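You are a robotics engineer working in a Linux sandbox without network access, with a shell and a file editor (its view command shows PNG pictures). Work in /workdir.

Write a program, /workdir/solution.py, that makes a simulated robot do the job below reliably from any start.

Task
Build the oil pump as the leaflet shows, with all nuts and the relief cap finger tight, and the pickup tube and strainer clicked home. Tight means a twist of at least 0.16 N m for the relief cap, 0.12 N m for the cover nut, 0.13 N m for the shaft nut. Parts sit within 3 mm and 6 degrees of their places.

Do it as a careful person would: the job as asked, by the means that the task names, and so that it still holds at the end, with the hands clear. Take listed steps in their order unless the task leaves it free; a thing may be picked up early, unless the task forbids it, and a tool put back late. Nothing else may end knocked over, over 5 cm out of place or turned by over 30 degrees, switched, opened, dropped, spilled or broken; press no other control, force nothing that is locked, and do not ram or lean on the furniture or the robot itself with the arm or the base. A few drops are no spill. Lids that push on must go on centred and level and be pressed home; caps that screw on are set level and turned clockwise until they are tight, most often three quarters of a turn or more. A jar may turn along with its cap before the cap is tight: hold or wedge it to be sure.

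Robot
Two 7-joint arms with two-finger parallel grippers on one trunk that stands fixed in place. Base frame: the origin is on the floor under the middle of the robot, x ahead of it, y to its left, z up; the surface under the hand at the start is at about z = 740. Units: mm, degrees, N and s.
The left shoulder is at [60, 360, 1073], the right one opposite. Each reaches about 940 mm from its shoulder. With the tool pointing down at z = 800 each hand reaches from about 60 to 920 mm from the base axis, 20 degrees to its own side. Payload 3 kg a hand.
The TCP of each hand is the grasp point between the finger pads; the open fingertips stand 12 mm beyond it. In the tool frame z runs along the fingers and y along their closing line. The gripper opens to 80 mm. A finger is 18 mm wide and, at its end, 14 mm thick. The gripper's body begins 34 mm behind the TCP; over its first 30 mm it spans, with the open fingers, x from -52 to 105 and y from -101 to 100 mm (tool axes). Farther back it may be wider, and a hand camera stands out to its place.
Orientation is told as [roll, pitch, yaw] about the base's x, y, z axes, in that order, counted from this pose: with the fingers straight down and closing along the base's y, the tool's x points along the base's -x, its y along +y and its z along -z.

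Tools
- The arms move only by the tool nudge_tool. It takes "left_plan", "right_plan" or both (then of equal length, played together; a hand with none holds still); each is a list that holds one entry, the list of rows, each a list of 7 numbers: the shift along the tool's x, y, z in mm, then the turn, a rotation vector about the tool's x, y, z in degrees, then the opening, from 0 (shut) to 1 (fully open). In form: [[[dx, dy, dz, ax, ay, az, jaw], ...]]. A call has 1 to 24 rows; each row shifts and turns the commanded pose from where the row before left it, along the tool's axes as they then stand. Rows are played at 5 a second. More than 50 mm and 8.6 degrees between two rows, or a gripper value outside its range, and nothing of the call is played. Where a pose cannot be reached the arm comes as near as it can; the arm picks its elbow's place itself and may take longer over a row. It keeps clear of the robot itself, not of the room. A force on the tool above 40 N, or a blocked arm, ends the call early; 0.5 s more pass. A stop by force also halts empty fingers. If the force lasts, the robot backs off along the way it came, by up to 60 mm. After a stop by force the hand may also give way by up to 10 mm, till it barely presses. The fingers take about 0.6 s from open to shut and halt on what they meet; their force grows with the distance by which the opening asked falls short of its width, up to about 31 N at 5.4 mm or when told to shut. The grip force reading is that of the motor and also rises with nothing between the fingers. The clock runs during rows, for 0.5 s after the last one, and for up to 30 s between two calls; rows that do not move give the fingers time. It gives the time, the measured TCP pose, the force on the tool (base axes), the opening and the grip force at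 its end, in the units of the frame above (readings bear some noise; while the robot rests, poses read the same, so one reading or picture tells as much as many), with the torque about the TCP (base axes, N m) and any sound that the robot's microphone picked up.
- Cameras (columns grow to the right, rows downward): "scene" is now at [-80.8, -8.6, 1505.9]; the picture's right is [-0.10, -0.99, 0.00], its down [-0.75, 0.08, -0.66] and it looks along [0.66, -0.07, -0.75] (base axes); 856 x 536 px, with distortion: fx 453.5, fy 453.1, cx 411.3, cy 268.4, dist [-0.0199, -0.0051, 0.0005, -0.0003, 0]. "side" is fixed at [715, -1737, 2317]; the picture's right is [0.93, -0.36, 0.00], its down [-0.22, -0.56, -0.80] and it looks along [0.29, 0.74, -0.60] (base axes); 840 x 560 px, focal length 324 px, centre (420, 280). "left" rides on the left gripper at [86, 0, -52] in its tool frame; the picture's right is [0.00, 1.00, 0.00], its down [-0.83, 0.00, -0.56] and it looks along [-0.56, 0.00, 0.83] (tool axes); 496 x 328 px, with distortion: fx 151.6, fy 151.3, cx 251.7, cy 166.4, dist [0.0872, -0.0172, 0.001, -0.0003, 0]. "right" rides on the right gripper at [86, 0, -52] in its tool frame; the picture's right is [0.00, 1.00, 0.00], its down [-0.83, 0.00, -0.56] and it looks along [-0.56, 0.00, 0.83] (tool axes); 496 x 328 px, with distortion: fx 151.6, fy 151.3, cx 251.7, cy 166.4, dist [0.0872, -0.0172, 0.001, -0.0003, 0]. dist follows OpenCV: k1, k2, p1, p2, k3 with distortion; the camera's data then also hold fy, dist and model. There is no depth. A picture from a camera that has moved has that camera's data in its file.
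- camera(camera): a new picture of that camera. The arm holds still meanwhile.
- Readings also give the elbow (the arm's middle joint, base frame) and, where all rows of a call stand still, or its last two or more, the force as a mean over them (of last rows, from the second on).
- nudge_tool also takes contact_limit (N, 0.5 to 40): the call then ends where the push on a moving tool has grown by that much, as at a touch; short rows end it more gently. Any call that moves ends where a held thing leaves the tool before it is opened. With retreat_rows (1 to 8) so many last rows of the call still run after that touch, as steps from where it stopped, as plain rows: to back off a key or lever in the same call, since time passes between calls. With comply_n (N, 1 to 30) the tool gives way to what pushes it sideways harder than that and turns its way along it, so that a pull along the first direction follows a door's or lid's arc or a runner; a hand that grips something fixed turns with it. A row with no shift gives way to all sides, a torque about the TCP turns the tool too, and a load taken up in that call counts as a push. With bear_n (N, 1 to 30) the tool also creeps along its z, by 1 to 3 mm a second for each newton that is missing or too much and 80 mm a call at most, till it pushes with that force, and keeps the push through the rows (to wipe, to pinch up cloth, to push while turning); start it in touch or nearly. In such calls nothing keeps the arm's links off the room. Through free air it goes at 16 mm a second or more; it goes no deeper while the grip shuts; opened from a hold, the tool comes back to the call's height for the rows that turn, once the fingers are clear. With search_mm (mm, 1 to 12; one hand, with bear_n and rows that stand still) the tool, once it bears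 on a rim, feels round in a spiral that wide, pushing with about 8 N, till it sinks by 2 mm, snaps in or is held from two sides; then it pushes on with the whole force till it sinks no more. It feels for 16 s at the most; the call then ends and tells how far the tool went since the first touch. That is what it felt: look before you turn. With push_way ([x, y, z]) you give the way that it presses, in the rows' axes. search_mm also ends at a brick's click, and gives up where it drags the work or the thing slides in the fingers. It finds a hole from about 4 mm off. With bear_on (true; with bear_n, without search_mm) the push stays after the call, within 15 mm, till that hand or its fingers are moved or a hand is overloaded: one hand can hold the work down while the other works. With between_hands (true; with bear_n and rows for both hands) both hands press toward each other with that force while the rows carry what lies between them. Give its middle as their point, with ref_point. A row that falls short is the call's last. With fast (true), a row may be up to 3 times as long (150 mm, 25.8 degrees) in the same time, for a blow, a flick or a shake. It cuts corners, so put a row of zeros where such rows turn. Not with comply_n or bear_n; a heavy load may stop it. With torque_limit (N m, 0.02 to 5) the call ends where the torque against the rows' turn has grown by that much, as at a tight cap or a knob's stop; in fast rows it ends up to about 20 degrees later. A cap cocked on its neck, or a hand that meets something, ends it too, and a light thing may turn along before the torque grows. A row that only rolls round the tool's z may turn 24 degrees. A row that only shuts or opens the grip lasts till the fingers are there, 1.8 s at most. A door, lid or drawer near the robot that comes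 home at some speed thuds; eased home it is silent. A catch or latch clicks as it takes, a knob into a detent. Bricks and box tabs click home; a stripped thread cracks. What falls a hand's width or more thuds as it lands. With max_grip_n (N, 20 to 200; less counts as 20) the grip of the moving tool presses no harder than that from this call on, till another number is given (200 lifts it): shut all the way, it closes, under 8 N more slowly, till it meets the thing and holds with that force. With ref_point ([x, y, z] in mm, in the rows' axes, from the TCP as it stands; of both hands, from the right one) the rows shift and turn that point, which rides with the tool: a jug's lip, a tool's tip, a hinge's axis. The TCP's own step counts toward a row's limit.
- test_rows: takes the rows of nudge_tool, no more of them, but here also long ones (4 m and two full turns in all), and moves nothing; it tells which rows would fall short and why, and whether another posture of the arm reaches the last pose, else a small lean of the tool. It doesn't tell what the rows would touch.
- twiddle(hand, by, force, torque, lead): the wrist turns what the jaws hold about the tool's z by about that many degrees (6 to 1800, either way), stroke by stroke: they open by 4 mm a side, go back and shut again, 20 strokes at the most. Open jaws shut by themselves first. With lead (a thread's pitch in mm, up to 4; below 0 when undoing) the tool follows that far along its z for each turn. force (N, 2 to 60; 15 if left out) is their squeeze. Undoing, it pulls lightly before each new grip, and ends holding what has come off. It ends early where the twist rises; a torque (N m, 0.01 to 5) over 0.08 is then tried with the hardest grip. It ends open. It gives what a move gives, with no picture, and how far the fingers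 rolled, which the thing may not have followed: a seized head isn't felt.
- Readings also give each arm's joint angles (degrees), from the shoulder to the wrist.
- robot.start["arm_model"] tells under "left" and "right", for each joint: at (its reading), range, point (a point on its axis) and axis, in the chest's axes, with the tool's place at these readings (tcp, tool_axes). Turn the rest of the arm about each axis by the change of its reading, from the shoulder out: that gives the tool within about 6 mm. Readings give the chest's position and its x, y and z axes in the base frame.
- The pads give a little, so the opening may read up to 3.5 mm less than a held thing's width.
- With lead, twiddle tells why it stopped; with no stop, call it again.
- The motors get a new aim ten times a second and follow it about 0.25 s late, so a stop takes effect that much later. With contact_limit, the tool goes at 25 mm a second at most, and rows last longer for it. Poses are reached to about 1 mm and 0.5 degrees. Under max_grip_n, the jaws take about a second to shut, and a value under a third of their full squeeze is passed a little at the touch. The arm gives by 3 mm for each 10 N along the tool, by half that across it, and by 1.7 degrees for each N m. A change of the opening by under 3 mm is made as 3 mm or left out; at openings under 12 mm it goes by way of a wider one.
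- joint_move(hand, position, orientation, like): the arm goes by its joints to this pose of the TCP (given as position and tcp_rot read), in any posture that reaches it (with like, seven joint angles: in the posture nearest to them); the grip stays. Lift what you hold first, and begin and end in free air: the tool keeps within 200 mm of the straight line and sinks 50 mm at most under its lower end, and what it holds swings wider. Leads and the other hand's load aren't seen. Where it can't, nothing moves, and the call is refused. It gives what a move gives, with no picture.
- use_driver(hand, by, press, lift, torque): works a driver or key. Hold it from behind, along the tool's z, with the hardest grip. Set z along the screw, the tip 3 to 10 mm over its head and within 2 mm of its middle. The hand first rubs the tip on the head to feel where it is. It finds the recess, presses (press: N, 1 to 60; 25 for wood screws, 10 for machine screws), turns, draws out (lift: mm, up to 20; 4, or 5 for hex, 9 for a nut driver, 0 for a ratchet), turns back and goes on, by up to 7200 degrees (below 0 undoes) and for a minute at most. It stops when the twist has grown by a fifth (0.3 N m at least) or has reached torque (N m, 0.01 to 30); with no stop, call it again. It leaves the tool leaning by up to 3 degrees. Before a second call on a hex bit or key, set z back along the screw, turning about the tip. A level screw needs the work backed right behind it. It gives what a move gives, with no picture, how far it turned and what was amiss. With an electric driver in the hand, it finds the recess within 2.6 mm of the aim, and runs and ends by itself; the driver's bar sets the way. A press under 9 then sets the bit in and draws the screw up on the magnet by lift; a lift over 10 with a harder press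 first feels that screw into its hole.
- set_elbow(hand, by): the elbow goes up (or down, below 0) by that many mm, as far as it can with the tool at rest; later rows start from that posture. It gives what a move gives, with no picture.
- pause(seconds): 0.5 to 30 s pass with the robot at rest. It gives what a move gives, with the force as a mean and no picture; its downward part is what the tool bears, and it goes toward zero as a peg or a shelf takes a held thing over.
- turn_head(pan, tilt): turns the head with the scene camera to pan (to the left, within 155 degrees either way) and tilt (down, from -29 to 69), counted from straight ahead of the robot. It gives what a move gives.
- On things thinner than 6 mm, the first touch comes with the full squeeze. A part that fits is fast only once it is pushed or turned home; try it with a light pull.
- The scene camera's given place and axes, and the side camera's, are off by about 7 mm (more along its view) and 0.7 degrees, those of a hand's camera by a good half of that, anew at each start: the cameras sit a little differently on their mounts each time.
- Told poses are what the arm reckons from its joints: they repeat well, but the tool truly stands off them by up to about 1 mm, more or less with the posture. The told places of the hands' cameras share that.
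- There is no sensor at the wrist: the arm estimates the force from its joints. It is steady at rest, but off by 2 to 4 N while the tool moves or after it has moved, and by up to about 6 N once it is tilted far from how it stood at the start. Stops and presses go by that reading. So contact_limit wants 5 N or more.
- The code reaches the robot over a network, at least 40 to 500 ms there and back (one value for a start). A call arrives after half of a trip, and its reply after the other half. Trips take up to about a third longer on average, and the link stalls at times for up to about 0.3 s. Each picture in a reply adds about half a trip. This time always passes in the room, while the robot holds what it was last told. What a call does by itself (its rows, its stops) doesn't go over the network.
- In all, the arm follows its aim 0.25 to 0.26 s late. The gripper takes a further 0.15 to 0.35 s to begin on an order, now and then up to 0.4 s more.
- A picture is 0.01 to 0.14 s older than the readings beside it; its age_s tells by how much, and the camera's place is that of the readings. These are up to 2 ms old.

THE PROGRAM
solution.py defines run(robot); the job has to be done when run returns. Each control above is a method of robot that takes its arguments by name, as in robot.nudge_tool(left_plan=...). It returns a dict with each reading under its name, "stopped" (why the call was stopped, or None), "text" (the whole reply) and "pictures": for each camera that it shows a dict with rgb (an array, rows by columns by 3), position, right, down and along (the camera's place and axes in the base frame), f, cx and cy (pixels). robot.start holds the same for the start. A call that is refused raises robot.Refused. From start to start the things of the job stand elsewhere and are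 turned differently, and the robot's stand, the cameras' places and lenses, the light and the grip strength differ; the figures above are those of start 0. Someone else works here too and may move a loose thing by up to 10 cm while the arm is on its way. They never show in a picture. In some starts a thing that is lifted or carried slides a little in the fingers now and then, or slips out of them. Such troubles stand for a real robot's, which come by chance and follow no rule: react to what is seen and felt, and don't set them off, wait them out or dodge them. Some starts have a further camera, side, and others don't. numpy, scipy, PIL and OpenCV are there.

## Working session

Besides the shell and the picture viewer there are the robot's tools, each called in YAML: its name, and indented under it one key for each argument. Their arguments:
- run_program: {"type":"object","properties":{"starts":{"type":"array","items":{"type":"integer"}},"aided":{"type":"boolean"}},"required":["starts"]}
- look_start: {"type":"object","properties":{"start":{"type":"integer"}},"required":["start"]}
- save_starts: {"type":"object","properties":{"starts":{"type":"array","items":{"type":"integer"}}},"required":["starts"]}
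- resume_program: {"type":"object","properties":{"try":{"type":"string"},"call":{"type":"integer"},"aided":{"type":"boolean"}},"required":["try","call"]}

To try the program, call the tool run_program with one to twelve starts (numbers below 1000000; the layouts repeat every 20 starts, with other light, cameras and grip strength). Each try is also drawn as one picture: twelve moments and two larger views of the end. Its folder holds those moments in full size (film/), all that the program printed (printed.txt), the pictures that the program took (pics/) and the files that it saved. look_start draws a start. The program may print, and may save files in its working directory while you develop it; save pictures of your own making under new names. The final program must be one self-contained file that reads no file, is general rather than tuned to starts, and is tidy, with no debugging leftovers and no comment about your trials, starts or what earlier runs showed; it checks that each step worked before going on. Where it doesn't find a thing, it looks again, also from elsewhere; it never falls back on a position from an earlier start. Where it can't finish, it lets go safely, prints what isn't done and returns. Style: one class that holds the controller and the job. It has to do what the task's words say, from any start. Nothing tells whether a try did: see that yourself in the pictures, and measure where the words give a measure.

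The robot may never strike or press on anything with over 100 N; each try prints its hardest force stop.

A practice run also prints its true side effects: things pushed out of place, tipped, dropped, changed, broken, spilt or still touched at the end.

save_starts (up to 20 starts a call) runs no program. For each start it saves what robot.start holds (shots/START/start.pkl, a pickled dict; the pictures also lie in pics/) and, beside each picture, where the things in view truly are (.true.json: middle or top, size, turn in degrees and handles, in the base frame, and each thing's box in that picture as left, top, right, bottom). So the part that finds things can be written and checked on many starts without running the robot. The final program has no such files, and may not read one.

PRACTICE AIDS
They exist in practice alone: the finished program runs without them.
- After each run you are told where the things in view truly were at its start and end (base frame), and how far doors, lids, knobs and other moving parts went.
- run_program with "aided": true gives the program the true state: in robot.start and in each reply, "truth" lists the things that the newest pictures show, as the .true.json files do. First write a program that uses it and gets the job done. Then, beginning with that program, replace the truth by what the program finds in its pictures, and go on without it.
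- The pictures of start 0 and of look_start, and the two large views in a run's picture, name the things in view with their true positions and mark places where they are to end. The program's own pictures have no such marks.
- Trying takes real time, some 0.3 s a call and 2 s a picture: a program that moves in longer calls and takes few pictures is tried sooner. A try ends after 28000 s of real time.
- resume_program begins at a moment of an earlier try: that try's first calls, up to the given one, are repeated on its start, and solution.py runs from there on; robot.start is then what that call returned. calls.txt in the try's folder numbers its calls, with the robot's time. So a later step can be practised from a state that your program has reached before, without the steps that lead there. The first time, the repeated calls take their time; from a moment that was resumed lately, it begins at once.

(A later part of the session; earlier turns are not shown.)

```bash
cd /workdir; cat src/80_job.py
```

```text
    # ----------------------------------------------------------------------- taking and setting down

    def seat_goal(self, seat):
        """Where a part is held when it is home, or when it is let go to sink home by itself."""
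        part = make_part(seat.name, placed(self.body, [*seat.place, 0]), self.body[2], 0, seat.foot + seat.drop)
        return goal_for(part, seat.period, seat.sweeps, 1 if seat.thread else 58.5 if seat.name == "tube" else 27)

    def free_spots(self, part, near):
        """Places on the bench with room all round for a part, those first that are near and easy to reach."""
        cells = survey_grid(TABLE)[::15, ::15][ndimage.binary_erosion(self.bench, iterations=45)[::15, ::15]]
        things = [self.pump_pieces()] + [pieces_of(other) for other in self.loose if other is not part]
        cells = [cell for cell in cells if not any(covers(thing, cell, part.kind.radius + 45) for thing in things)]
        costs = [apart(cell, near) / 300 + sum(min(strain(hand, pose_at(cell + 30 * UP, 0)), 2) for hand in HANDS)
                 + sum(covers(thing, cell, part.kind.radius + 80) for thing in things) / 2 for cell in cells]
        spots_found = []
        for index in np.argsort(costs):
            if all(apart(cells[index], other) > 70 for other in spots_found):
                spots_found.append(cells[index])
        return spots_found[:8]

    def stopovers(self, part, near):
        """Goals on the bench for a part: first those that right it, then those that only give it more room."""
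        tilts = [righting(part)] + [tilt for tilt in part.kind.lies if righting(part) < tilt <= part.tilt]
        for tilt, spot in itertools.product(tilts, self.free_spots(part, near)):
            yield from goals_at(part.name, spot, tilt)

    def next_move(self, part, seat, hands=HANDS):
        """The plan that takes a part to its seat or, to spare a leaning grip, to a better place on the bench."""
        solids, home = {hand: self.obstacles(hand, part) for hand in HANDS}, self.seat_goal(seat)
        plan = plan_move(hands, part, home, solids)
        if plan is None or plan.lean > 2:
            for goal in self.stopovers(part, middle_of(part)):
                relay = plan_move(hands, part, goal, solids)
                if relay and (plan is None or relay.lean < plan.lean) and leads_on(goal, home, solids):
                    return Record(**vars(relay), direct=False)
        return plan and Record(**vars(plan), direct=True)

    def choose(self, seat):
        """The loose part for a seat that is easiest to bring there, and the plan for it."""
        if self.lost_at is not None or not any(part.name == seat.name for part in self.loose):
            self.search()
        parts = [part for part in self.loose if part.name == seat.name]
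        plans = [(part, plan) for part in parts for plan in [self.next_move(part, seat)] if plan]
        if not plans:
            for part in parts:
                self.lose(part)
            raise Mishap("there is no way to take it" if parts else "it was not found")
        return min(plans, key=lambda choice: (not choice[1].direct, choice[1].cost))

    def fetch(self, seat):
        """Takes up the part for a seat, by way of the bench if need be, and returns the plan for putting it in."""
        for _ in range(5):
            part, plan = self.choose(seat)
            if plan.direct and seat.name in BULKY:
                self.locate_body(plan.hand, plan.put[3])
            for sure in (False, True):
                part = self.inspect(plan.hand, part, plan.pick[3])
                plan = self.next_move(part, seat, [plan.hand])
                if plan is None or self.hover(plan, part) or sure:
                    break
            if plan:
                self.grasp(plan, part)
                if plan.direct:
                    return plan
                self.set_down(plan.hand, plan.goal, plan.put[3])
        raise Mishap("there is no way to take it")

    def hover(self, plan, part):
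        """Takes the open hand over a part and tells whether the part is still there."""
        self.travel(plan.hand, shifted(plan.pick, (top_of(part) + 29 - plan.pick[2]) * UP), part.kind.opening)
        found = match_part([self.look(plan.hand)], part, 12)
        return found.score > 0.3 and apart(found.foot, part.foot) < 3

    def grasp(self, plan, part):
        hand, pick = plan.hand, plan.pick
        if self.move(hand, pick, step=5, contact_limit=8) and self.pose(hand)[2] > pick[2] + 2:
            self.lose(part)
            raise Mishap("the fingers met something on their way down")
        self.set_jaws(hand, 0)
        if not -2.5 < self.reading(hand, "grip_width") - part.kind.width < (8 if part.tilt else 2.5):
            self.set_jaws(hand, part.kind.opening)
            self.lose(part)
            raise Mishap("the fingers did not close on it")
        self.forget(part)
        self.held[hand] = in_hand(part, pose_at(self.pose(hand)[:3], *pick[3:]))

    def release(self, hand, part):
        self.held[hand] = None
        if self.opening[hand] == 0:
            self.set_jaws(hand, KINDS[part.name].release)

    def set_down(self, hand, goal, yaw):
        """Stands or lays the part in a hand on the bench."""
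        put = put_near(self.held[hand], goal, yaw)
        self.travel(hand, shifted(put, 22 * UP))
        self.lower(hand, put[2] - 4)
        axes = axes_of(put) @ self.held[hand].axes
        self.loose.append(make_part(goal.name, middle_of(goal), bearing(axes[:, 0] + axes[:, 2]), goal.tilt))
        self.release(hand, goal)
        self.shift(hand, 45 * UP, step=12)
        if goal.tilt not in (0, *goal.kind.lies):
            self.lose(self.loose[-1])

    def recover(self, hand):
        """Frees a hand after a mishap; what it holds goes back on the bench."""
        if not self.held[hand] and self.opening[hand] == 0 and self.reading(hand, "grip_width") > 5:
            self.set_jaws(hand, min(self.reading(hand, "grip_width") + 11, 80))
        if self.pose(hand)[2] < 900:
            self.shift(hand, 45 * UP, step=8)
        if self.held[hand]:
            self.begun, solids = None, self.obstacles(hand)
            for goal in self.stopovers(self.held[hand], self.pose(hand)):
                put = best_put(hand, self.held[hand], goal, solids, {})[1]
                if put is not None:
                    self.set_down(hand, goal, put[3])
                    return
            raise Mishap("there is no room to set it down")

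    # ----------------------------------------------------------------------- fitting

    def feel_for_hole(self, hand):
        """Lets the part in a hand feel round for its hole; tells whether it sank or is held from two sides."""
        start = self.pose(hand)
        self.play(hand, [(self.aim[hand], 0)] * 3, bear_n=10, search_mm=3.5, push_way=(-axes_of(start)[2]).tolist())
        self.aim[hand] = self.pose(hand)
        return self.pose(hand)[2] < start[2] - 1.5 or apart(self.pose(hand), start) < 1.2

    def wind_down(self, hand, put, sweep):
        """Turns a gear to and fro under a light push till it sinks into mesh, or over the flats of its shaft."""
        touch, pivot = self.aim[hand], self.aim[hand][:3] + axes_of(self.aim[hand]) @ self.held[hand].foot
        steps = np.linspace(0, sweep, sweep // 25 + 1)
        for turn in steps[1:] if put[3] - touch[3] < sweep / 2 else steps[-2::-1]:
            self.move(hand, shifted(swivel(touch, pivot, put[3] - turn), -3.5 * UP), turn=4)
            if self.pose(hand)[2] < touch[2] - 2.2:
                return
        self.move(hand, lifted(self.aim[hand], self.pose(hand)[2] + 2))

    def insert(self, hand, seat, put, sweep):
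        """Lowers the part in a hand into its place, as far as it goes without force."""
        end, in_hole = put[2] + seat.thread, False
        self.move(hand, shifted(put, (seat.entry + 4 - seat.foot - seat.drop) * UP), step=4, contact_limit=7)
        for attempt in range(6):
            self.lower(hand, end - 2.5 * (not seat.drop))
            left = self.pose(hand)[2] - end
            if left < (1.5 if seat.thread else 3.5) or (in_hole and left < (13 if seat.clicks else 7)):
                return
            if seat.keyed and attempt % 3 < 2 and left < seat.keyed - seat.foot + 6:
                self.wind_down(hand, put, sweep)
            else:
                in_hole = self.feel_for_hole(hand)
        raise Mishap("it did not go in")

    def feel_top(self, hand, seat):
        """Sets the fingertips on a part that the hand has let go, and returns how far above its seat it stands."""
        sort, start = KINDS[seat.name], self.aim[hand]
        place = placed(self.body, [*seat.place, seat.foot + sort.crown + 12.3])
        opening, solids = (sort.width - 8) * (sort.width > 20), self.obstacles(hand)
        points = gripper_points(opening)
        poses = [pose_at(place, start[3] + turn, pitch) for pitch in (0, start[4]) for turn in (0, 30, -30, 60, -60)]
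        touch = min(poses, key=lambda pose: strain(hand, pose) + crowding(points, pose, solids)
                    + np.abs(pose - start)[3] / 20 + abs(pose[4]) / 4)
        touch[2] += 9 * np.sin(np.radians(abs(touch[4])))
        above = shifted(touch, 12 * UP)
        self.play(hand, [(lifted(start, above[2]), self.opening[hand]), (above, self.opening[hand])])
        self.set_jaws(hand, opening)
        self.lower(hand, touch[2] - 5)
        return self.pose(hand)[2] - touch[2]

    def press_home(self, hand, most):
        """Pushes down, by no more than most, till something clicks or the push is a firm one, and eases off."""
        start = self.pose(hand)[2]
        for _ in range(int(most / 2) + 6):
            if ("snap" in self.sounds or self.pose(hand)[2] < start - most or self.shift(hand, -2 * UP)
                    or self.reading(hand, "contact_force")[2] > 31):
                break
        self.move(hand, lifted(self.aim[hand], self.pose(hand)[2]))

    def push_home(self, hand, seat):
        """Lets go of a part in its place and makes sure that it is home."""
        if seat.clicks:
            self.press_home(hand, 9)
        self.release(hand, seat)
        if seat.drop > KINDS[seat.name].height:
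            return
        proud = self.feel_top(hand, seat)
        if proud > 1.5 or (seat.clicks and "snap" not in self.sounds):
            before = self.pose(hand)[2]
            self.press_home(hand, proud + 3)
            proud -= before - self.pose(hand)[2]
        self.begun.proud = proud
        if abs(proud) > 3 or (seat.clicks and "snap" not in self.sounds):
            raise Mishap(f"it stands {proud:.0f} mm off its seat")

    def take_again(self, seat):
        """Grips the part anew that was left in its place before it was home."""
        plan, sort = self.begun, KINDS[seat.name]
        self.locate_body(plan.hand, plan.put[3])
        plan.put = put_near(plan.held, self.seat_goal(seat), plan.put[3])
        grip = shifted(plan.put, max(plan.proud, 0) * UP)
        self.travel(plan.hand, lifted(grip, max(grip[2], seat.foot + sort.height) + 30), sort.release)
        self.move(plan.hand, grip, step=4, contact_limit=7)
        self.set_jaws(plan.hand, 0)
        if self.reading(plan.hand, "grip_width") < sort.width - 3:
            self.begun, self.lost_at = None, grip[:3] if self.lost_at is None else self.lost_at
            raise Mishap("it is not in its place")
        self.lost_at = None

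    def fit(self, seat):
        """Brings a part to its seat, or goes on with one that was left there, and makes sure that it is home."""
        fresh = self.begun is None
        if fresh:
            plan = self.fetch(seat)
            if seat.name not in BULKY:
                self.locate_body(plan.hand, plan.put[3])
            plan.held, plan.proud, self.sounds = self.held[plan.hand], 0.0, ""
            plan.put = put_near(plan.held, self.seat_goal(seat), plan.put[3])
            self.travel(plan.hand, shifted(plan.put, (seat.top + 12 - seat.foot - seat.drop) * UP))
            self.begun = plan
        else:
            plan = self.begun
            self.take_again(seat)
        if fresh or not seat.thread:
            self.held[plan.hand] = plan.held
            self.insert(plan.hand, seat, plan.put, plan.sweep)
        if seat.thread:
            self.screw(plan.hand, seat, plan.put, plan.sweep, fresh)
        else:
            self.push_home(plan.hand, seat)
        self.begun = None

    # ----------------------------------------------------------------------- screwing

    def run_down(self, hand, seat, put, sweep, next_yaw):
        """Starts a nut on its thread and spins it to a little short of its seat, with its flats set for the next yaw.

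        The strokes give way to the side force, so that the hand finds the thread's axis, which is returned.
        """
        def turned_on(pose, angle):
            return shifted(yawed(pose, -angle), -PITCH * angle / 360 * UP)

        total, jaw = (seat.thread / PITCH - 0.15) * 360, KINDS[seat.name].release
        total -= (total - put[3] + next_yaw) % 60
        axis = self.pose(hand)[:3] + axes_of(put) @ self.held[hand].foot
        pressed = pose_at(self.aim[hand][:3] - 3 * UP, put[3])
        self.move(hand, pressed, turned_on(pressed, sweep), turn=12)
        self.held[hand] = None
        for done in np.arange(sweep, total - 1, sweep):
            axis = axis + 0.07 * np.clip(self.reading(hand, "contact_force"), -10, 10)
            start = pose_at(at_height(axis, put[2] + seat.thread - PITCH * done / 360 + 1), put[3])
            end = turned_on(start, min(sweep, total - done))
            self.play(hand, [(self.aim[hand], jaw), (start, jaw), (start, 0), (end, 0)], 1, 24, torque_limit=0.6)
            self.trim(hand, 0.3 * UP)
            if self.reading(hand, "grip_width") < KINDS[seat.name].width - 3:
                raise Mishap("it has come off its thread")
        return axis

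    def tighten(self, hand, seat, start, sweep, strokes):
        """Turns a nut in short steps from a start pose on, till it is tight.

        It is tight once it has twice held its twist with some to spare, or its corners force the fingers apart.
        The twist is the fall of the wrist's moment as the fingers open.
        """
        sort, narrowest, firm = KINDS[seat.name], np.inf, 0
        for _ in range(strokes):
            self.move(hand, start, opening=sort.release, **({} if start[4] else {"step": 1, "turn": 24}))
            self.trim(hand, 0.7 * UP)
            slack = self.reading(hand, "moment")[2]
            for turn in range(12, sweep + 1, 12):
                shut = [(self.aim[hand], 0)] * (self.opening[hand] > 0)
                self.play(hand, shut + [(yawed(start, -turn), 0)])
                wider = self.reading(hand, "grip_width") - sort.width
                if wider < -3:
                    raise Mishap("it has come off its thread")
                narrowest = min(narrowest, wider)
                forced = narrowest < 0.8 and narrowest + 0.45 < wider < sort.width / 6
                if firm or forced or self.reading(hand, "moment")[2] - slack > seat.twist:
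                    self.call("pause", seconds=0.5)
                    loaded = self.reading(hand, "moment")[2]
                    self.set_jaws(hand, sort.release)
                    slack = self.reading(hand, "moment")[2]
                    firm = firm + 1 if loaded - slack > 1.4 * seat.twist else 0
                    if firm == 2 or (forced and loaded - slack > 0.7 * seat.twist):
                        return
            if self.opening[hand] == 0:
                self.set_jaws(hand, sort.release)
        raise Mishap("it did not get tight")

    def screw(self, hand, seat, put, sweep, fresh):
        """Screws a nut tight; a fresh one is still at the top of its thread."""
        way = self.plan_bracing() if seat.name == "shaft nut" else None
        axis = self.run_down(hand, seat, put, sweep, way.start[3] if way else put[3]) if fresh else put[:3]
        self.release(hand, seat)
        if way is None:
            self.tighten(hand, seat, pose_at(at_height(axis, put[2] + 0.3), put[3]), sweep, 3 * 360 // sweep)
            return
        inward = axes_of(way.brace)[:, 2]
        self.travel(way.holder, shifted(way.brace, -40 * inward), 0)
        self.move(way.holder, shifted(way.brace, -8 * inward), step=5, contact_limit=10)
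        self.move(way.holder, shifted(way.brace, 6 * inward), step=2, contact_limit=6)
        self.play(way.holder, [(self.aim[way.holder], 0)] * 3, bear_n=20, bear_on=True)
        try:
            self.follow(way.turner, self.route(way.turner, shifted(way.start, 25 * UP), 33), 33)
            self.tighten(way.turner, seat, way.start, 60, 18)
        finally:
            self.set_jaws(way.turner, 33)
            self.park(way.turner)
            self.follow(way.holder, [shifted(self.aim[way.holder], -45 * inward)])

    def plan_bracing(self):
        shaft = placed(self.body, [*LONG_SHAFT, 0])
        way = min((bracing(holder, shaft, -yaw * SIDE[holder], self.obstacles(holder))
                   for holder in HANDS for yaw in range(60, 121, 10)), key=lambda way: way.cost)
        if way.cost == np.inf:
            raise Mishap("there is no room to hold the drive gear")
        return way

    # ----------------------------------------------------------------------- the job

    def attempt(self, step, name):
        """Tries a step several times, with both hands freed after each mishap; tells whether it worked."""
        for _ in range(9):
            try:
                for hand in set(HANDS) - self.parked if self.troubled else ():
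                    self.recover(hand)
                self.troubled = False
                step()
                return True
            except (Mishap, self.robot.Refused) as trouble:
                self.troubled = True
                print(f"{name}: {trouble}")
        return False

    def build(self):
        if self.attempt(self.survey, "survey"):
            for seat in SEATS:
                if not self.attempt(functools.partial(self.fit, seat), seat.name):
                    break
                self.fitted.append(seat)
        for hand in sorted(HANDS, key=lambda hand: hand in self.parked):
            self.attempt(functools.partial(self.park, hand), f"{hand} arm")
        left = [seat.name for seat in SEATS[len(self.fitted):]]
        print("Not fitted: " + ", ".join(left) if left else "The pump is built.")


def run(robot):
    PumpBuilder(robot).build()
```

```bash
cd /workdir; cat src/70_control.py src/75_find.py
```

```text
# --------------------------------------------------------------------------- the controller and the job

class Mishap(Exception):
    """A step did not work out; it can be tried again."""


class PumpBuilder:
    """Drives the robot and builds the pump."""

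    def __init__(self, robot):
        self.robot, self.state = robot, robot.start
        self.aim = {hand: self.pose(hand) for hand in HANDS}
        self.opening = dict.fromkeys(HANDS, 80.0)
        self.mount = {hand: np.zeros(6) for hand in HANDS}
        self.held = dict.fromkeys(HANDS)
        self.parked, self.rest_angles, self.sounds, self.troubled = set(), {}, "", False
        self.body = self.bench = self.lost_at = self.begun = None
        self.walls, self.loose, self.fitted = [], [], []
        self.patterns = itertools.cycle([((320, 480, 630, 780), 90, 70), ((280, 430, 580, 730), -90, 0),
                                         ((360, 520, 680, 830), 0, 130)])

    # ----------------------------------------------------------------------- moving

    def call(self, control, **arguments):
        """Runs a control that gives readings and returns why it was stopped, if it was."""
        self.state = getattr(self.robot, control)(**arguments)
        self.sounds += str(self.state.get("heard", ""))
        return self.state["stopped"] or ("out of reach" if "out of reach" in self.state["text"] else None)

    def reading(self, hand, name):
        return np.array(self.state[f"{hand}_{name}"], float)

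    def pose(self, hand):
        place, (roll, pitch, yaw) = self.reading(hand, "position"), self.reading(hand, "tcp_rot")
        wrist = bearing(place - shoulder(hand)) + SIDE[hand] * self.reading(hand, "joint angles")[6]
        return np.array([*place, wrist + wrap(yaw - wrist), pitch, roll])

    def play(self, hand, legs, step=45.0, turn=8.0, **options):
        """Takes a hand along legs, each a pose and an opening, and returns why it was stopped, if it was.

        Rows count from the commanded pose, so that is kept as the hand's aim.
        """
        self.parked.discard(hand)
        stops = [(self.aim[hand], None)]
        for goal, opening in legs:
            stops += [(pose, opening) for pose in steps_along([stops[-1][0], goal], step, turn)[1:] or [goal]]
        for first in range(0, len(stops) - 1, 24):
            batch = stops[first:first + 25]
            rows = [row_between(a, b, opening) for (a, _), (b, opening) in zip(batch, batch[1:])]
            stopped = self.call("nudge_tool", **{f"{hand}_plan": [rows]}, **options)
            self.aim[hand], self.opening[hand] = self.pose(hand) if stopped else batch[-1][0], batch[-1][1]
            if self.held[hand] and self.reading(hand, "grip_width") < self.held[hand].kind.width / 2:
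                self.lost_at, self.held[hand] = self.pose(hand)[:3], None
                raise Mishap("it slipped out of the fingers")
            if stopped:
                return stopped
        return None

    def move(self, hand, *poses, opening=None, **options):
        opening = self.opening[hand] if opening is None else opening
        corners = steps_along([self.aim[hand], *poses], 1e4, 1e4)
        return self.play(hand, [(pose, opening) for pose in corners[1:] or corners], **options)

    def shift(self, hand, vector, **options):
        return self.move(hand, shifted(self.aim[hand], vector), **options)

    def lower(self, hand, z):
        """Lowers a hand gently to a height, or till it touches something."""
        return self.move(hand, lifted(self.aim[hand], z), step=2, contact_limit=7)

    def trim(self, hand, share):
        """Takes a share of the gap between a free hand and its aim for a drift of the commanded pose."""
        self.aim[hand] = shifted(self.aim[hand], share * (self.pose(hand) - self.aim[hand])[:3])

    def set_jaws(self, hand, opening):
        self.move(hand, opening=opening)

    def pump_pieces(self):
        return [placed(self.body, piece) for piece in BODY_PIECES + [p for seat in self.fitted for p in seat.pieces]]

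    def obstacles(self, hand, but=None):
        """The solids that a hand has to keep clear of, among them the other hand at rest."""
        resting = hull(block((200, -440 * SIDE[hand], 985), (400, -680 * SIDE[hand], 1400)))
        return ([resting] + self.walls + [solid(piece) for piece in (self.pump_pieces() if self.body is not None else [])]
                + [solid(piece, 1.5) for part in self.loose if part is not but for piece in pieces_of(part)])

    def outline(self, hand, opening=None):
        """Points on a gripper and on what it holds, in the tool's frame."""
        if self.held[hand]:
            return np.vstack([gripper_points(self.held[hand].kind.width), skin(pieces_of(self.held[hand]), 6)])
        return gripper_points(max(self.opening[hand], opening or 0))

    def route(self, hand, goal, opening=None):
        """The poses of a short, clear way: up as far as need be, round the shoulder, and down."""
        start, points, solids = self.aim[hand], self.outline(hand, opening), self.obstacles(hand)
        heights = np.arange(min(start[2], goal[2]), 1040, 20)
        if apart(start, goal) > 130 and self.loose:
            solids.append(solid(block((0, -1000, TABLE), (1200, 1000, max(map(top_of, self.loose))))))
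        for least, pull, z in itertools.product((10, 2), (0, 70, 160), heights):
            ends = [lifted(end, max(z, end[2])) for end in (start, goal)]
            way = [ends[0], *swing(hand, *ends, pull), ends[1]]
            path = steps_along(way, 20, 10)
            if (all(strain(hand, pose) < np.inf for pose in path if np.abs(pose - start).max() > 10)
                    and all(gaps(points, pose, solids).min() >= least for pose in [path[-1], *path])):
                return [*way, goal]
        return None

    def travel(self, hand, goal, opening=None):
        """Takes a hand to a pose through free air, once the other hand is at rest."""
        self.park(HANDS[hand == "left"])
        self.follow(hand, self.route(hand, goal, opening), opening)

    def follow(self, hand, way, opening=None):
        stopped = self.move(hand, *way, opening=opening) if way else "no clear way"
        if stopped:
            raise Mishap(f"the {hand} arm did not arrive: {stopped}")
        self.trim(hand, 1.0 if np.linalg.norm((self.pose(hand) - self.aim[hand])[:3]) > 3 else 0.25)
        if abs(self.reading(hand, "joint angles")[2]) > 30 and abs(way[-1][4]) < 10:
            self.call("set_elbow", hand=hand, by=100)

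    def park(self, hand):
        """Takes a hand to its side, out of the other's way, and its arm back to its usual posture."""
        if hand in self.parked:
            return
        rest = pose_at((340, 560 * SIDE[hand], 1000), 0)
        self.follow(hand, self.route(hand, rest))
        angles = self.rest_angles.setdefault(hand, self.reading(hand, "joint angles"))
        if np.abs(self.reading(hand, "joint angles") - angles).max() > 20:
            self.call("joint_move", hand=hand, position=rest[:3].tolist(), orientation=[0, 0, 0], like=angles.tolist())
            self.aim[hand] = rest
        self.parked.add(hand)

    # ----------------------------------------------------------------------- looking

    def look(self, hand):
        pose, load = self.pose(hand), self.held[hand]
        view = make_view(self.robot.camera(camera=hand)["pictures"][hand], axes_of(pose))
        view.tcp, view.hand = pose[:3], hand
        remount(view, self.mount[hand])
        hide_gripper(view, self.reading(hand, "grip_width"), pieces_of(load) if load else ())
        return add_colour_maps(view)

    def look_at(self, hand, place, height, yaw, back=0.0, opening=None):
        """A picture from as near as there is room to this height over a place, this yaw and this far back."""
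        self.park(HANDS[hand == "left"])
        points, solids, poses = self.outline(hand, opening), self.obstacles(hand), []
        for turn, further, higher in sorted(itertools.product(range(-270, 271, 15), range(0, 200, 15), range(0, 130, 15)),
                                            key=lambda change: 0.25 * abs(change[0]) + change[1] + 0.9 * change[2]):
            camera = place + (height + higher) * UP - (back + further) * heading(yaw + turn)
            poses.append(pose_at(camera - tool_axes(yaw + turn) @ CAMERA, yaw + turn))
        clear = (pose for pose in poses if strain(hand, pose) < 1.3 and gaps(points, pose, solids).min() > 11)
        for way in filter(None, (self.route(hand, pose, opening) for pose in itertools.islice(clear, 12))):
            self.follow(hand, way, opening)
            return self.look(hand)
        return None

    def scan(self, places, turn=0):
        """Pictures of the bench from above these places, each taken by the hand of that side, turned inward by turn."""
        hands = [HANDS[int(y < -100)] for _, y in places]
        views = [self.look_at(hand, np.array([x, y, TABLE]), 240, -SIDE[hand] * (90 if x > 700 else turn), opening=0)
                 for hand, (x, y) in sorted(zip(hands, places), key=lambda stop: stop[0] in self.parked)]
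        return [view for view in views if view]

    def scan_rows(self, rows, shift=0, turn=0):
        columns = enumerate((420, 210, 0, -200, -410, -620))
        return self.scan([(x, y + shift) for column, y in columns for x in rows[::(-1) ** column]], turn)

    def map_room(self, views):
        self.bench, (leaflet, *boxes) = map_bench(views)
        self.walls = [solid(leaflet, 3)] + [solid(box, 15) for box in boxes]

    def calibrate_cameras(self, views):
        """Finds the body and, from its gasket, how each hand's camera sits on its mount."""
        guesses, tried = [find_gasket(view, (600, -100), (330, 450)) for view in views], []
        for _ in range(4):
            for hand in HANDS:
                self.park(hand)
            scene = add_colour_maps(make_view(self.robot.camera(camera="scene")["pictures"]["scene"]))
            guesses.append(find_gasket(scene, (600, -100), (330, 450)))
            self.body = max(guesses, key=lambda guess: guess[1] - sum(apart(guess[0], at) < 30 for at in tried))[0]
            centre, shares = at_height(self.body, FACE), []
            tried.append(centre)
            for hand in sorted(HANDS, key=lambda hand: apart(shoulder(hand), centre)):
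                yaw = bearing(centre - shoulder(hand))
                close = [self.look_at(hand, centre, height, yaw + turn, back)
                         for turn, height, back in ((0, 200, 0), (0, 130, 90), (80, 130, 30), (-80, 130, 30))]
                close = [view for view in close if view]
                if not close:
                    break
                start = max((find_gasket(view, centre, (140, 140)) for view in close), key=lambda guess: guess[1])[0]
                self.mount[hand], found, share = calibrate(close, self.body if shares else start)
                if share < 0.6:
                    break
                self.body = self.body if shares else found
                shares.append(share)
            if len(shares) == len(HANDS):
                return
        raise Mishap("the pump's body was not found")

    def survey(self):
        """Finds the body, the bench's free room and the parts."""
        views = self.scan_rows((300, 450))
        self.map_room(views)
        self.calibrate_cameras(views[1::3])
        for view in views:
            remount(view, self.mount[view.hand])
        views += self.scan_rows((605, 760))
        self.map_room(views)
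        self.update_map(views)
        for part in [part for part in self.loose if part.score < 0.42 and part.name != "rack"]:
            self.lose(part)
            self.search()
        if len(self.loose) < len(SEATS) + 1:
            self.search()

    def update_map(self, views):
        """Adds to the map those parts that it lacks and that the views show."""
        wanted = ["rack"] + [seat.name for seat in SEATS[len(self.fitted):]]
        for part in self.loose:
            wanted.remove(part.name)
        self.loose = find_parts(views, wanted, self.loose, self.pump_pieces(), self.bench)

    def forget(self, part):
        self.loose = [other for other in self.loose if other is not part]

    def lose(self, part):
        self.forget(part)
        self.lost_at = middle_of(part)

    def search(self):
        """Looks for what the map lacks, round the place where a part was lost or, failing that, all over the bench."""
        count, near, self.lost_at = len(self.loose), self.lost_at, None
        if near is not None:
            self.update_map(self.scan([near[:2] + way for way in ((-150, 80), (-150, -80), (0, -80), (0, 80))]))
        if len(self.loose) == count:
            views = self.scan_rows(*next(self.patterns))
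            self.loose = [part for part in self.loose if match_part(views_of(views, part.foot, 4), part, 6).score > 0.25]
            self.update_map(views)

    def inspect(self, hand, part, yaw):
        """A part as it shows from close above; it takes the place of the roughly known one on the map."""
        sort, top = part.kind, at_height(middle_of(part), top_of(part))
        view = self.look_at(hand, top, 70 + 0.7 * sort.radius, yaw, 10 + 0.4 * sort.radius, sort.opening)
        found = refine(view, part) if view else part
        if found.score < 0.3 or apart(middle_of(found), top) > 7:
            self.lose(part)
            raise Mishap("it is no longer where it was seen")
        self.forget(part)
        self.loose.append(found)
        return found

    def locate_body(self, hand, yaw):
        """Measures where the body stands now, by its gasket or by the cover on it."""
        names = [seat.name for seat in self.fitted]
        for height, turn, reach in ((130, 0, 0), (130, 60, 0), (200, -60, 130), (200, 0, 130)):
            view = self.look_at(hand, at_height(self.body, FACE), height + 70 * ("tube" in names), yaw + turn, 45)
            if view is None:
                continue
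            if "cover" in names:
                found, share = covered_pose(view, self.body, reach, self.fitted[names.index("cover") + 1:])
            else:
                found, share = gasket_pose(view, self.body, reach)
            if share > (0.3 if "tube" in names else 0.5):
                self.body = found
                return
        raise Mishap("the pump's body was not found")
```

```bash
cd /workdir; cat src/10_geom.py src/50_room.py; cat dev/sub.py; cat dev/z8.py
```

```text
"""Builds the oil pump of the leaflet from the parts that lie on the bench.

Lengths are in mm, angles in degrees, forces in N; places are in the robot's base frame
unless a name or comment says otherwise.
"""
import functools
import itertools
from types import SimpleNamespace as Record

import cv2
import numpy as np
from scipy import ndimage
from scipy.spatial import ConvexHull
from scipy.spatial.transform import Rotation

TABLE = 740.0
UP = np.array([0.0, 0.0, 1.0])
HANDS = ("left", "right")


# --------------------------------------------------------------------------- geometry

def turned(vector):
    """The rotation matrix of a rotation vector."""
    return cv2.Rodrigues(np.radians(np.asarray(vector, float)))[0]


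def turn_between(a, b):
    """The rotation vector, in the axes of a, that turns orientation a into b."""
    return Rotation.from_matrix(a.T @ b).as_rotvec(degrees=True)


def about_z(angle):
    return turned([0, 0, angle])


def tool_axes(yaw, pitch=0.0, roll=0.0):
    """The tool's axes as columns. A pitch below 0 swings the fingers away from the camera."""
    return about_z(yaw) @ turned([0, pitch, 0]) @ turned([roll, 0, 0]) @ np.diag([-1.0, 1.0, -1.0])


def heading(angle):
    """Level unit vectors at these angles."""
    a = np.radians(angle)
    return np.stack([np.cos(a), np.sin(a), np.zeros_like(a)], -1)


def bearing(vector):
    return float(np.degrees(np.arctan2(vector[1], vector[0])))


def wrap(angle, period=360.0):
    return (angle + period / 2) % period - period / 2


def apart(a, b):
    """The level distance of two places."""
    return float(np.hypot(a[0] - b[0], a[1] - b[1]))


def at_height(place, z):
    return np.array([place[0], place[1], z], float)


def placed(pose, points):
    """Points given in the frame (x, y, yaw) of a thing, in the base frame."""
    return np.asarray(points, float) @ about_z(pose[2]).T + [pose[0], pose[1], 0.0]


# --------------------------------------------------------------------------- room for the gripper
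# A pose of the tool is an array of x, y, z, yaw, pitch and roll. Its yaw follows the wrist beyond a half turn.

SIDE = {"left": 1, "right": -1}
CAMERA = np.array([86.0, 0.0, -52.0])
HAND_PIECES = [block((-21, -101, -64), (21, 101, -34.5)), block((-33, -101, -110), (33, 101, -50)),
               block((-53, -17, -110), (-21, 17, -44)), block((21, -22, -85), (106, 22, -44)),
               drum(-270, -110, 58, corners=10)]
BODY_PIECES = ([slab(70, 52, 8, TABLE, FACE), drum(TABLE, FACE, 18, x=RELIEF[0]), drum(FACE, 790.1, 12, x=RELIEF[0])]
               + [drum(FACE, 803, 5, x=x, y=y) for x, y in STUDS])


def pose_at(place, yaw, pitch=0.0, roll=0.0):
    return np.array([*place, yaw, pitch, roll], float)


def axes_of(pose):
    return tool_axes(*pose[3:])


def pose_with(place, axes, near=0.0):
    """The pose of a tool with these axes, with the yaw that is nearest to a given one."""
    rest = axes @ tool_axes(0)
    yaw, roll = np.degrees(np.arctan2([rest[1, 0], rest[2, 1]], [rest[0, 0], rest[2, 2]]))
    return pose_at(place, near + wrap(yaw - near), -np.degrees(np.arcsin(np.clip(rest[2, 0], -1, 1))), roll)


def shifted(pose, shift):
    return pose + [*shift, 0, 0, 0]


def lifted(pose, z):
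    return pose_at(at_height(pose, z), *pose[3:])


def yawed(pose, angle):
    return pose + [0, 0, 0, angle, 0, 0]


def steps_along(poses, length, turn):
    """The poses, with so many more between them that no step is longer or turns further than this."""
    path = [poses[0]]
    for a, b in zip(poses, poses[1:]):
        count = max(np.linalg.norm((b - a)[:3]) / length, np.linalg.norm((b - a)[3:]) / turn)
        path += list(np.linspace(a, b, int(np.ceil(count - 1e-9)) + 1)[1:])
    return path


def row_between(a, b, opening):
    return [*axes_of(a).T @ (b - a)[:3], *turn_between(axes_of(a), axes_of(b)), opening / 80]


def shoulder(hand):
    return np.array([60.0, 360.0 * SIDE[hand], 1073.0])


def strain(hand, pose):
    """How awkward a pose is for an arm; infinite where the arm's length or its last joint rule it out."""
    fingers = axes_of(pose)[:, 2]
    out = pose[:3] - 207 * fingers - shoulder(hand)
    stretch = np.hypot(np.linalg.norm(np.cross(out, fingers)) - 88, out @ fingers)
    twist = SIDE[hand] * (pose[3] - bearing(out))
    if not (190 < stretch < 716 and -195 < twist < 105):
        return np.inf
    return float(ramp(stretch, 560, 716) ** 2 + 4 * ramp(stretch, 300, 190) ** 2) + 0.4 * ((twist + 45) / 150) ** 4


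def swing(hand, start, goal, pull):
    """Poses on an arc round the shoulder from one pose to another, drawn in by pull where the arm has room."""
    centre = shoulder(hand)
    ends = [(apart(end, centre) - np.clip(apart(end, centre) - 400, 0, pull), bearing(end[:3] - centre), *end[2:])
            for end in (start, goal)]
    return [np.array([*(centre + reach * heading(angle))[:2], *rest])
            for reach, angle, *rest in np.linspace(*ends, int(abs(ends[0][1] - ends[1][1]) / 25) + 2)]


def finger_pieces(opening, sides=(1, -1)):
    """The fingers in the tool's frame."""
    y = opening / 2
    tip = block((-9, y, -8), (9, y + 14, 12))
    shank = np.vstack([block((-9, y + 4, -6), (9, y + 17, -6)), block((-11, y + 16, -35), (11, y + 33, -35))])
    return [piece * [1, side, 1] for piece in (tip, shank) for side in sides]


def skin(pieces, step):
    """Points about a step apart on the faces of convex pieces."""
    points = list(pieces)
    for piece in pieces:
        for a, b, c in piece[ConvexHull(piece).simplices]:
            count = int(np.ptp([a, b, c], axis=0).max() / step * 1.5) + 1
            u, v = np.array(np.triu_indices(count + 1))[..., None] / count
            points.append(a + v * (b - a) + u * (c - b))
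    points = np.vstack(points)
    return points[np.unique(np.rint(points / step), axis=0, return_index=True)[1]]


FINGER_SKIN = skin(finger_pieces(0, [1]), 3.5)
HAND_SKIN = np.vstack([skin(HAND_PIECES[:4], 8), skin(HAND_PIECES[4:], 25)])


def finger_points(opening):
    finger = FINGER_SKIN + [0, opening / 2, 0]
    return np.vstack([finger, finger * [1, -1, 1]])


def gripper_points(opening):
    return np.vstack([finger_points(opening), HAND_SKIN])


def hull(corners, margin=0.0):
    """A convex obstacle, as its faces and its box."""
    faces = np.unique(ConvexHull(corners).equations.round(5), axis=0) - [0, 0, 0, margin]
    return Record(faces=faces, low=corners.min(0) - margin, high=corners.max(0) + margin)


def solid(corners, margin=0.0):
    """A convex obstacle that reaches down to the bench."""
    return hull(np.vstack([corners, corners * [1, 1, 0] + (TABLE - 20) * UP]), margin)


def gaps(points, pose, solids, horizon=20.0):
    """The gaps, up to the horizon, from points in the tool's frame to each solid and, last, to the bench."""
    points = points @ axes_of(pose).T + pose[:3]
    points = points[np.argsort(points[:, 2])]
    low, high, found = points.min(0) - horizon, points.max(0) + horizon, [horizon]
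    for body in solids:
        if (body.low < high).all() and (body.high > low).all():
            near = points[:np.searchsorted(points[:, 2], body.high[2] + horizon)]
            near = near[((near > body.low - horizon) & (near < body.high + horizon)).all(1)]
            if len(near):
                found.append((near @ body.faces[:, :3].T + body.faces[:, 3]).max(1).min())
    return np.array(found + [points[0, 2] - TABLE])


def crowding(points, pose, solids):
    """How tight the room is at a pose; infinite where something is touched."""
    found = gaps(points, pose, solids)
    return np.inf if found[:-1].min() < 1.5 or found[-1] < 0.5 else float(np.exp((4 - found[:-1]) / 3).sum())


def hide(view, pieces):
    """Marks what convex pieces cover in a picture."""
    covered = np.zeros(view.clear.shape, np.uint8)
    for piece in pieces:
        cv2.fillConvexPoly(covered, cv2.convexHull(project(view, piece).astype(np.int32)), 1)
    view.clear *= 1 - cv2.dilate(covered, np.ones((7, 7), np.uint8))


def hide_gripper(view, opening, load=()):
    """Marks what the gripper and the pieces that it holds cover in its own camera's picture."""
    palm = [block((-21, y, -36), (21, y + 50, -34.5)) for y in range(-100, 100, 50)]
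    hide(view, [piece @ view.tool.T + view.tcp for piece in finger_pieces(opening) + palm + list(load)])
    view.clear[-22:] = 0


def grip_pose(part, yaw, pitch=0.0, roll=0.0):
    """The pose at which the tool takes a part, with the fingertips clear of what it rests on.

    On a lying part the tool rolls about the part's axis.
    """
    axes = turned(roll * part.axes[:, 2]) @ tool_axes(yaw, pitch) if part.tilt % 180 else tool_axes(yaw, pitch, roll)
    place = part.foot + part.axes @ part.kind.hold - PAD * axes[:, 2]
    tips = part.floor + 1.5 if part.tilt else part.foot[2] + part.kind.hold[2] + PAD - 12
    place[2] = max(place[2], tips + np.abs(axes[2]) @ [9, part.kind.opening / 2 + 14, 12])
    return pose_with(place, axes, yaw)


def turns_to(yaw, period):
    """All yaws of the wrist that are a whole number of periods from this one."""
    return wrap(yaw, period) + period * np.arange(-(270 // period) - 1, 270 // period + 2)
def sub(p,*pairs):
    p='/workdir/src/'+p; s=open(p).read()
    for a,b in zip(pairs[::2],pairs[1::2]):
        assert s.count(a)==1,(p,a,s.count(a)); s=s.replace(a,b)
    open(p,'w').write(s)
def cut(p,a,b,new):
    p='/workdir/src/'+p; s=open(p).read(); i=s.index(a); k=s.index(b,i+1) if b else len(s)
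    open(p,'w').write(s[:i]+new+s[k:])
exec(open('/workdir/dev/lay.py').read())
L=pickle.load(open('/workdir/dev/l119.pkl','rb')); j=job(19); j.body=L['body']; j.bench=L['bench']; j.loose=[unslim(p) for p in L['loose']]; j.walls=[solid(L['walls'][0],3)]+[solid(b,15) for b in L['walls'][1:]]
part=make_part('cover nut',(820.5,-144.5),101)
for nf in (0,7,13):
  j.fitted=SEATS[:nf]; R=[]
  for hand in HANDS:
    solids=j.obstacles(hand); pts=gripper_points(38)
    for yaw in range(-270,270,10):
      for pitch in range(-48,49,8):
        for roll in (0,-6,6):
            p=grip_pose(part,yaw,pitch,roll); s=strain(hand,p)
            if s<np.inf:
                g=gaps(pts,p,solids)[:-1].min()
                if g>-2: R.append((round(g,1),hand[0],yaw,pitch,roll,round(s,1),round(p[2])))
  R.sort(reverse=True); print(nf,len(R),[tuple(map(lambda x:x if isinstance(x,str) else float(x),r)) for r in R if r[4]==0][:14])
print([(p.name,middle_of(p).round()) for p in j.loose])
```

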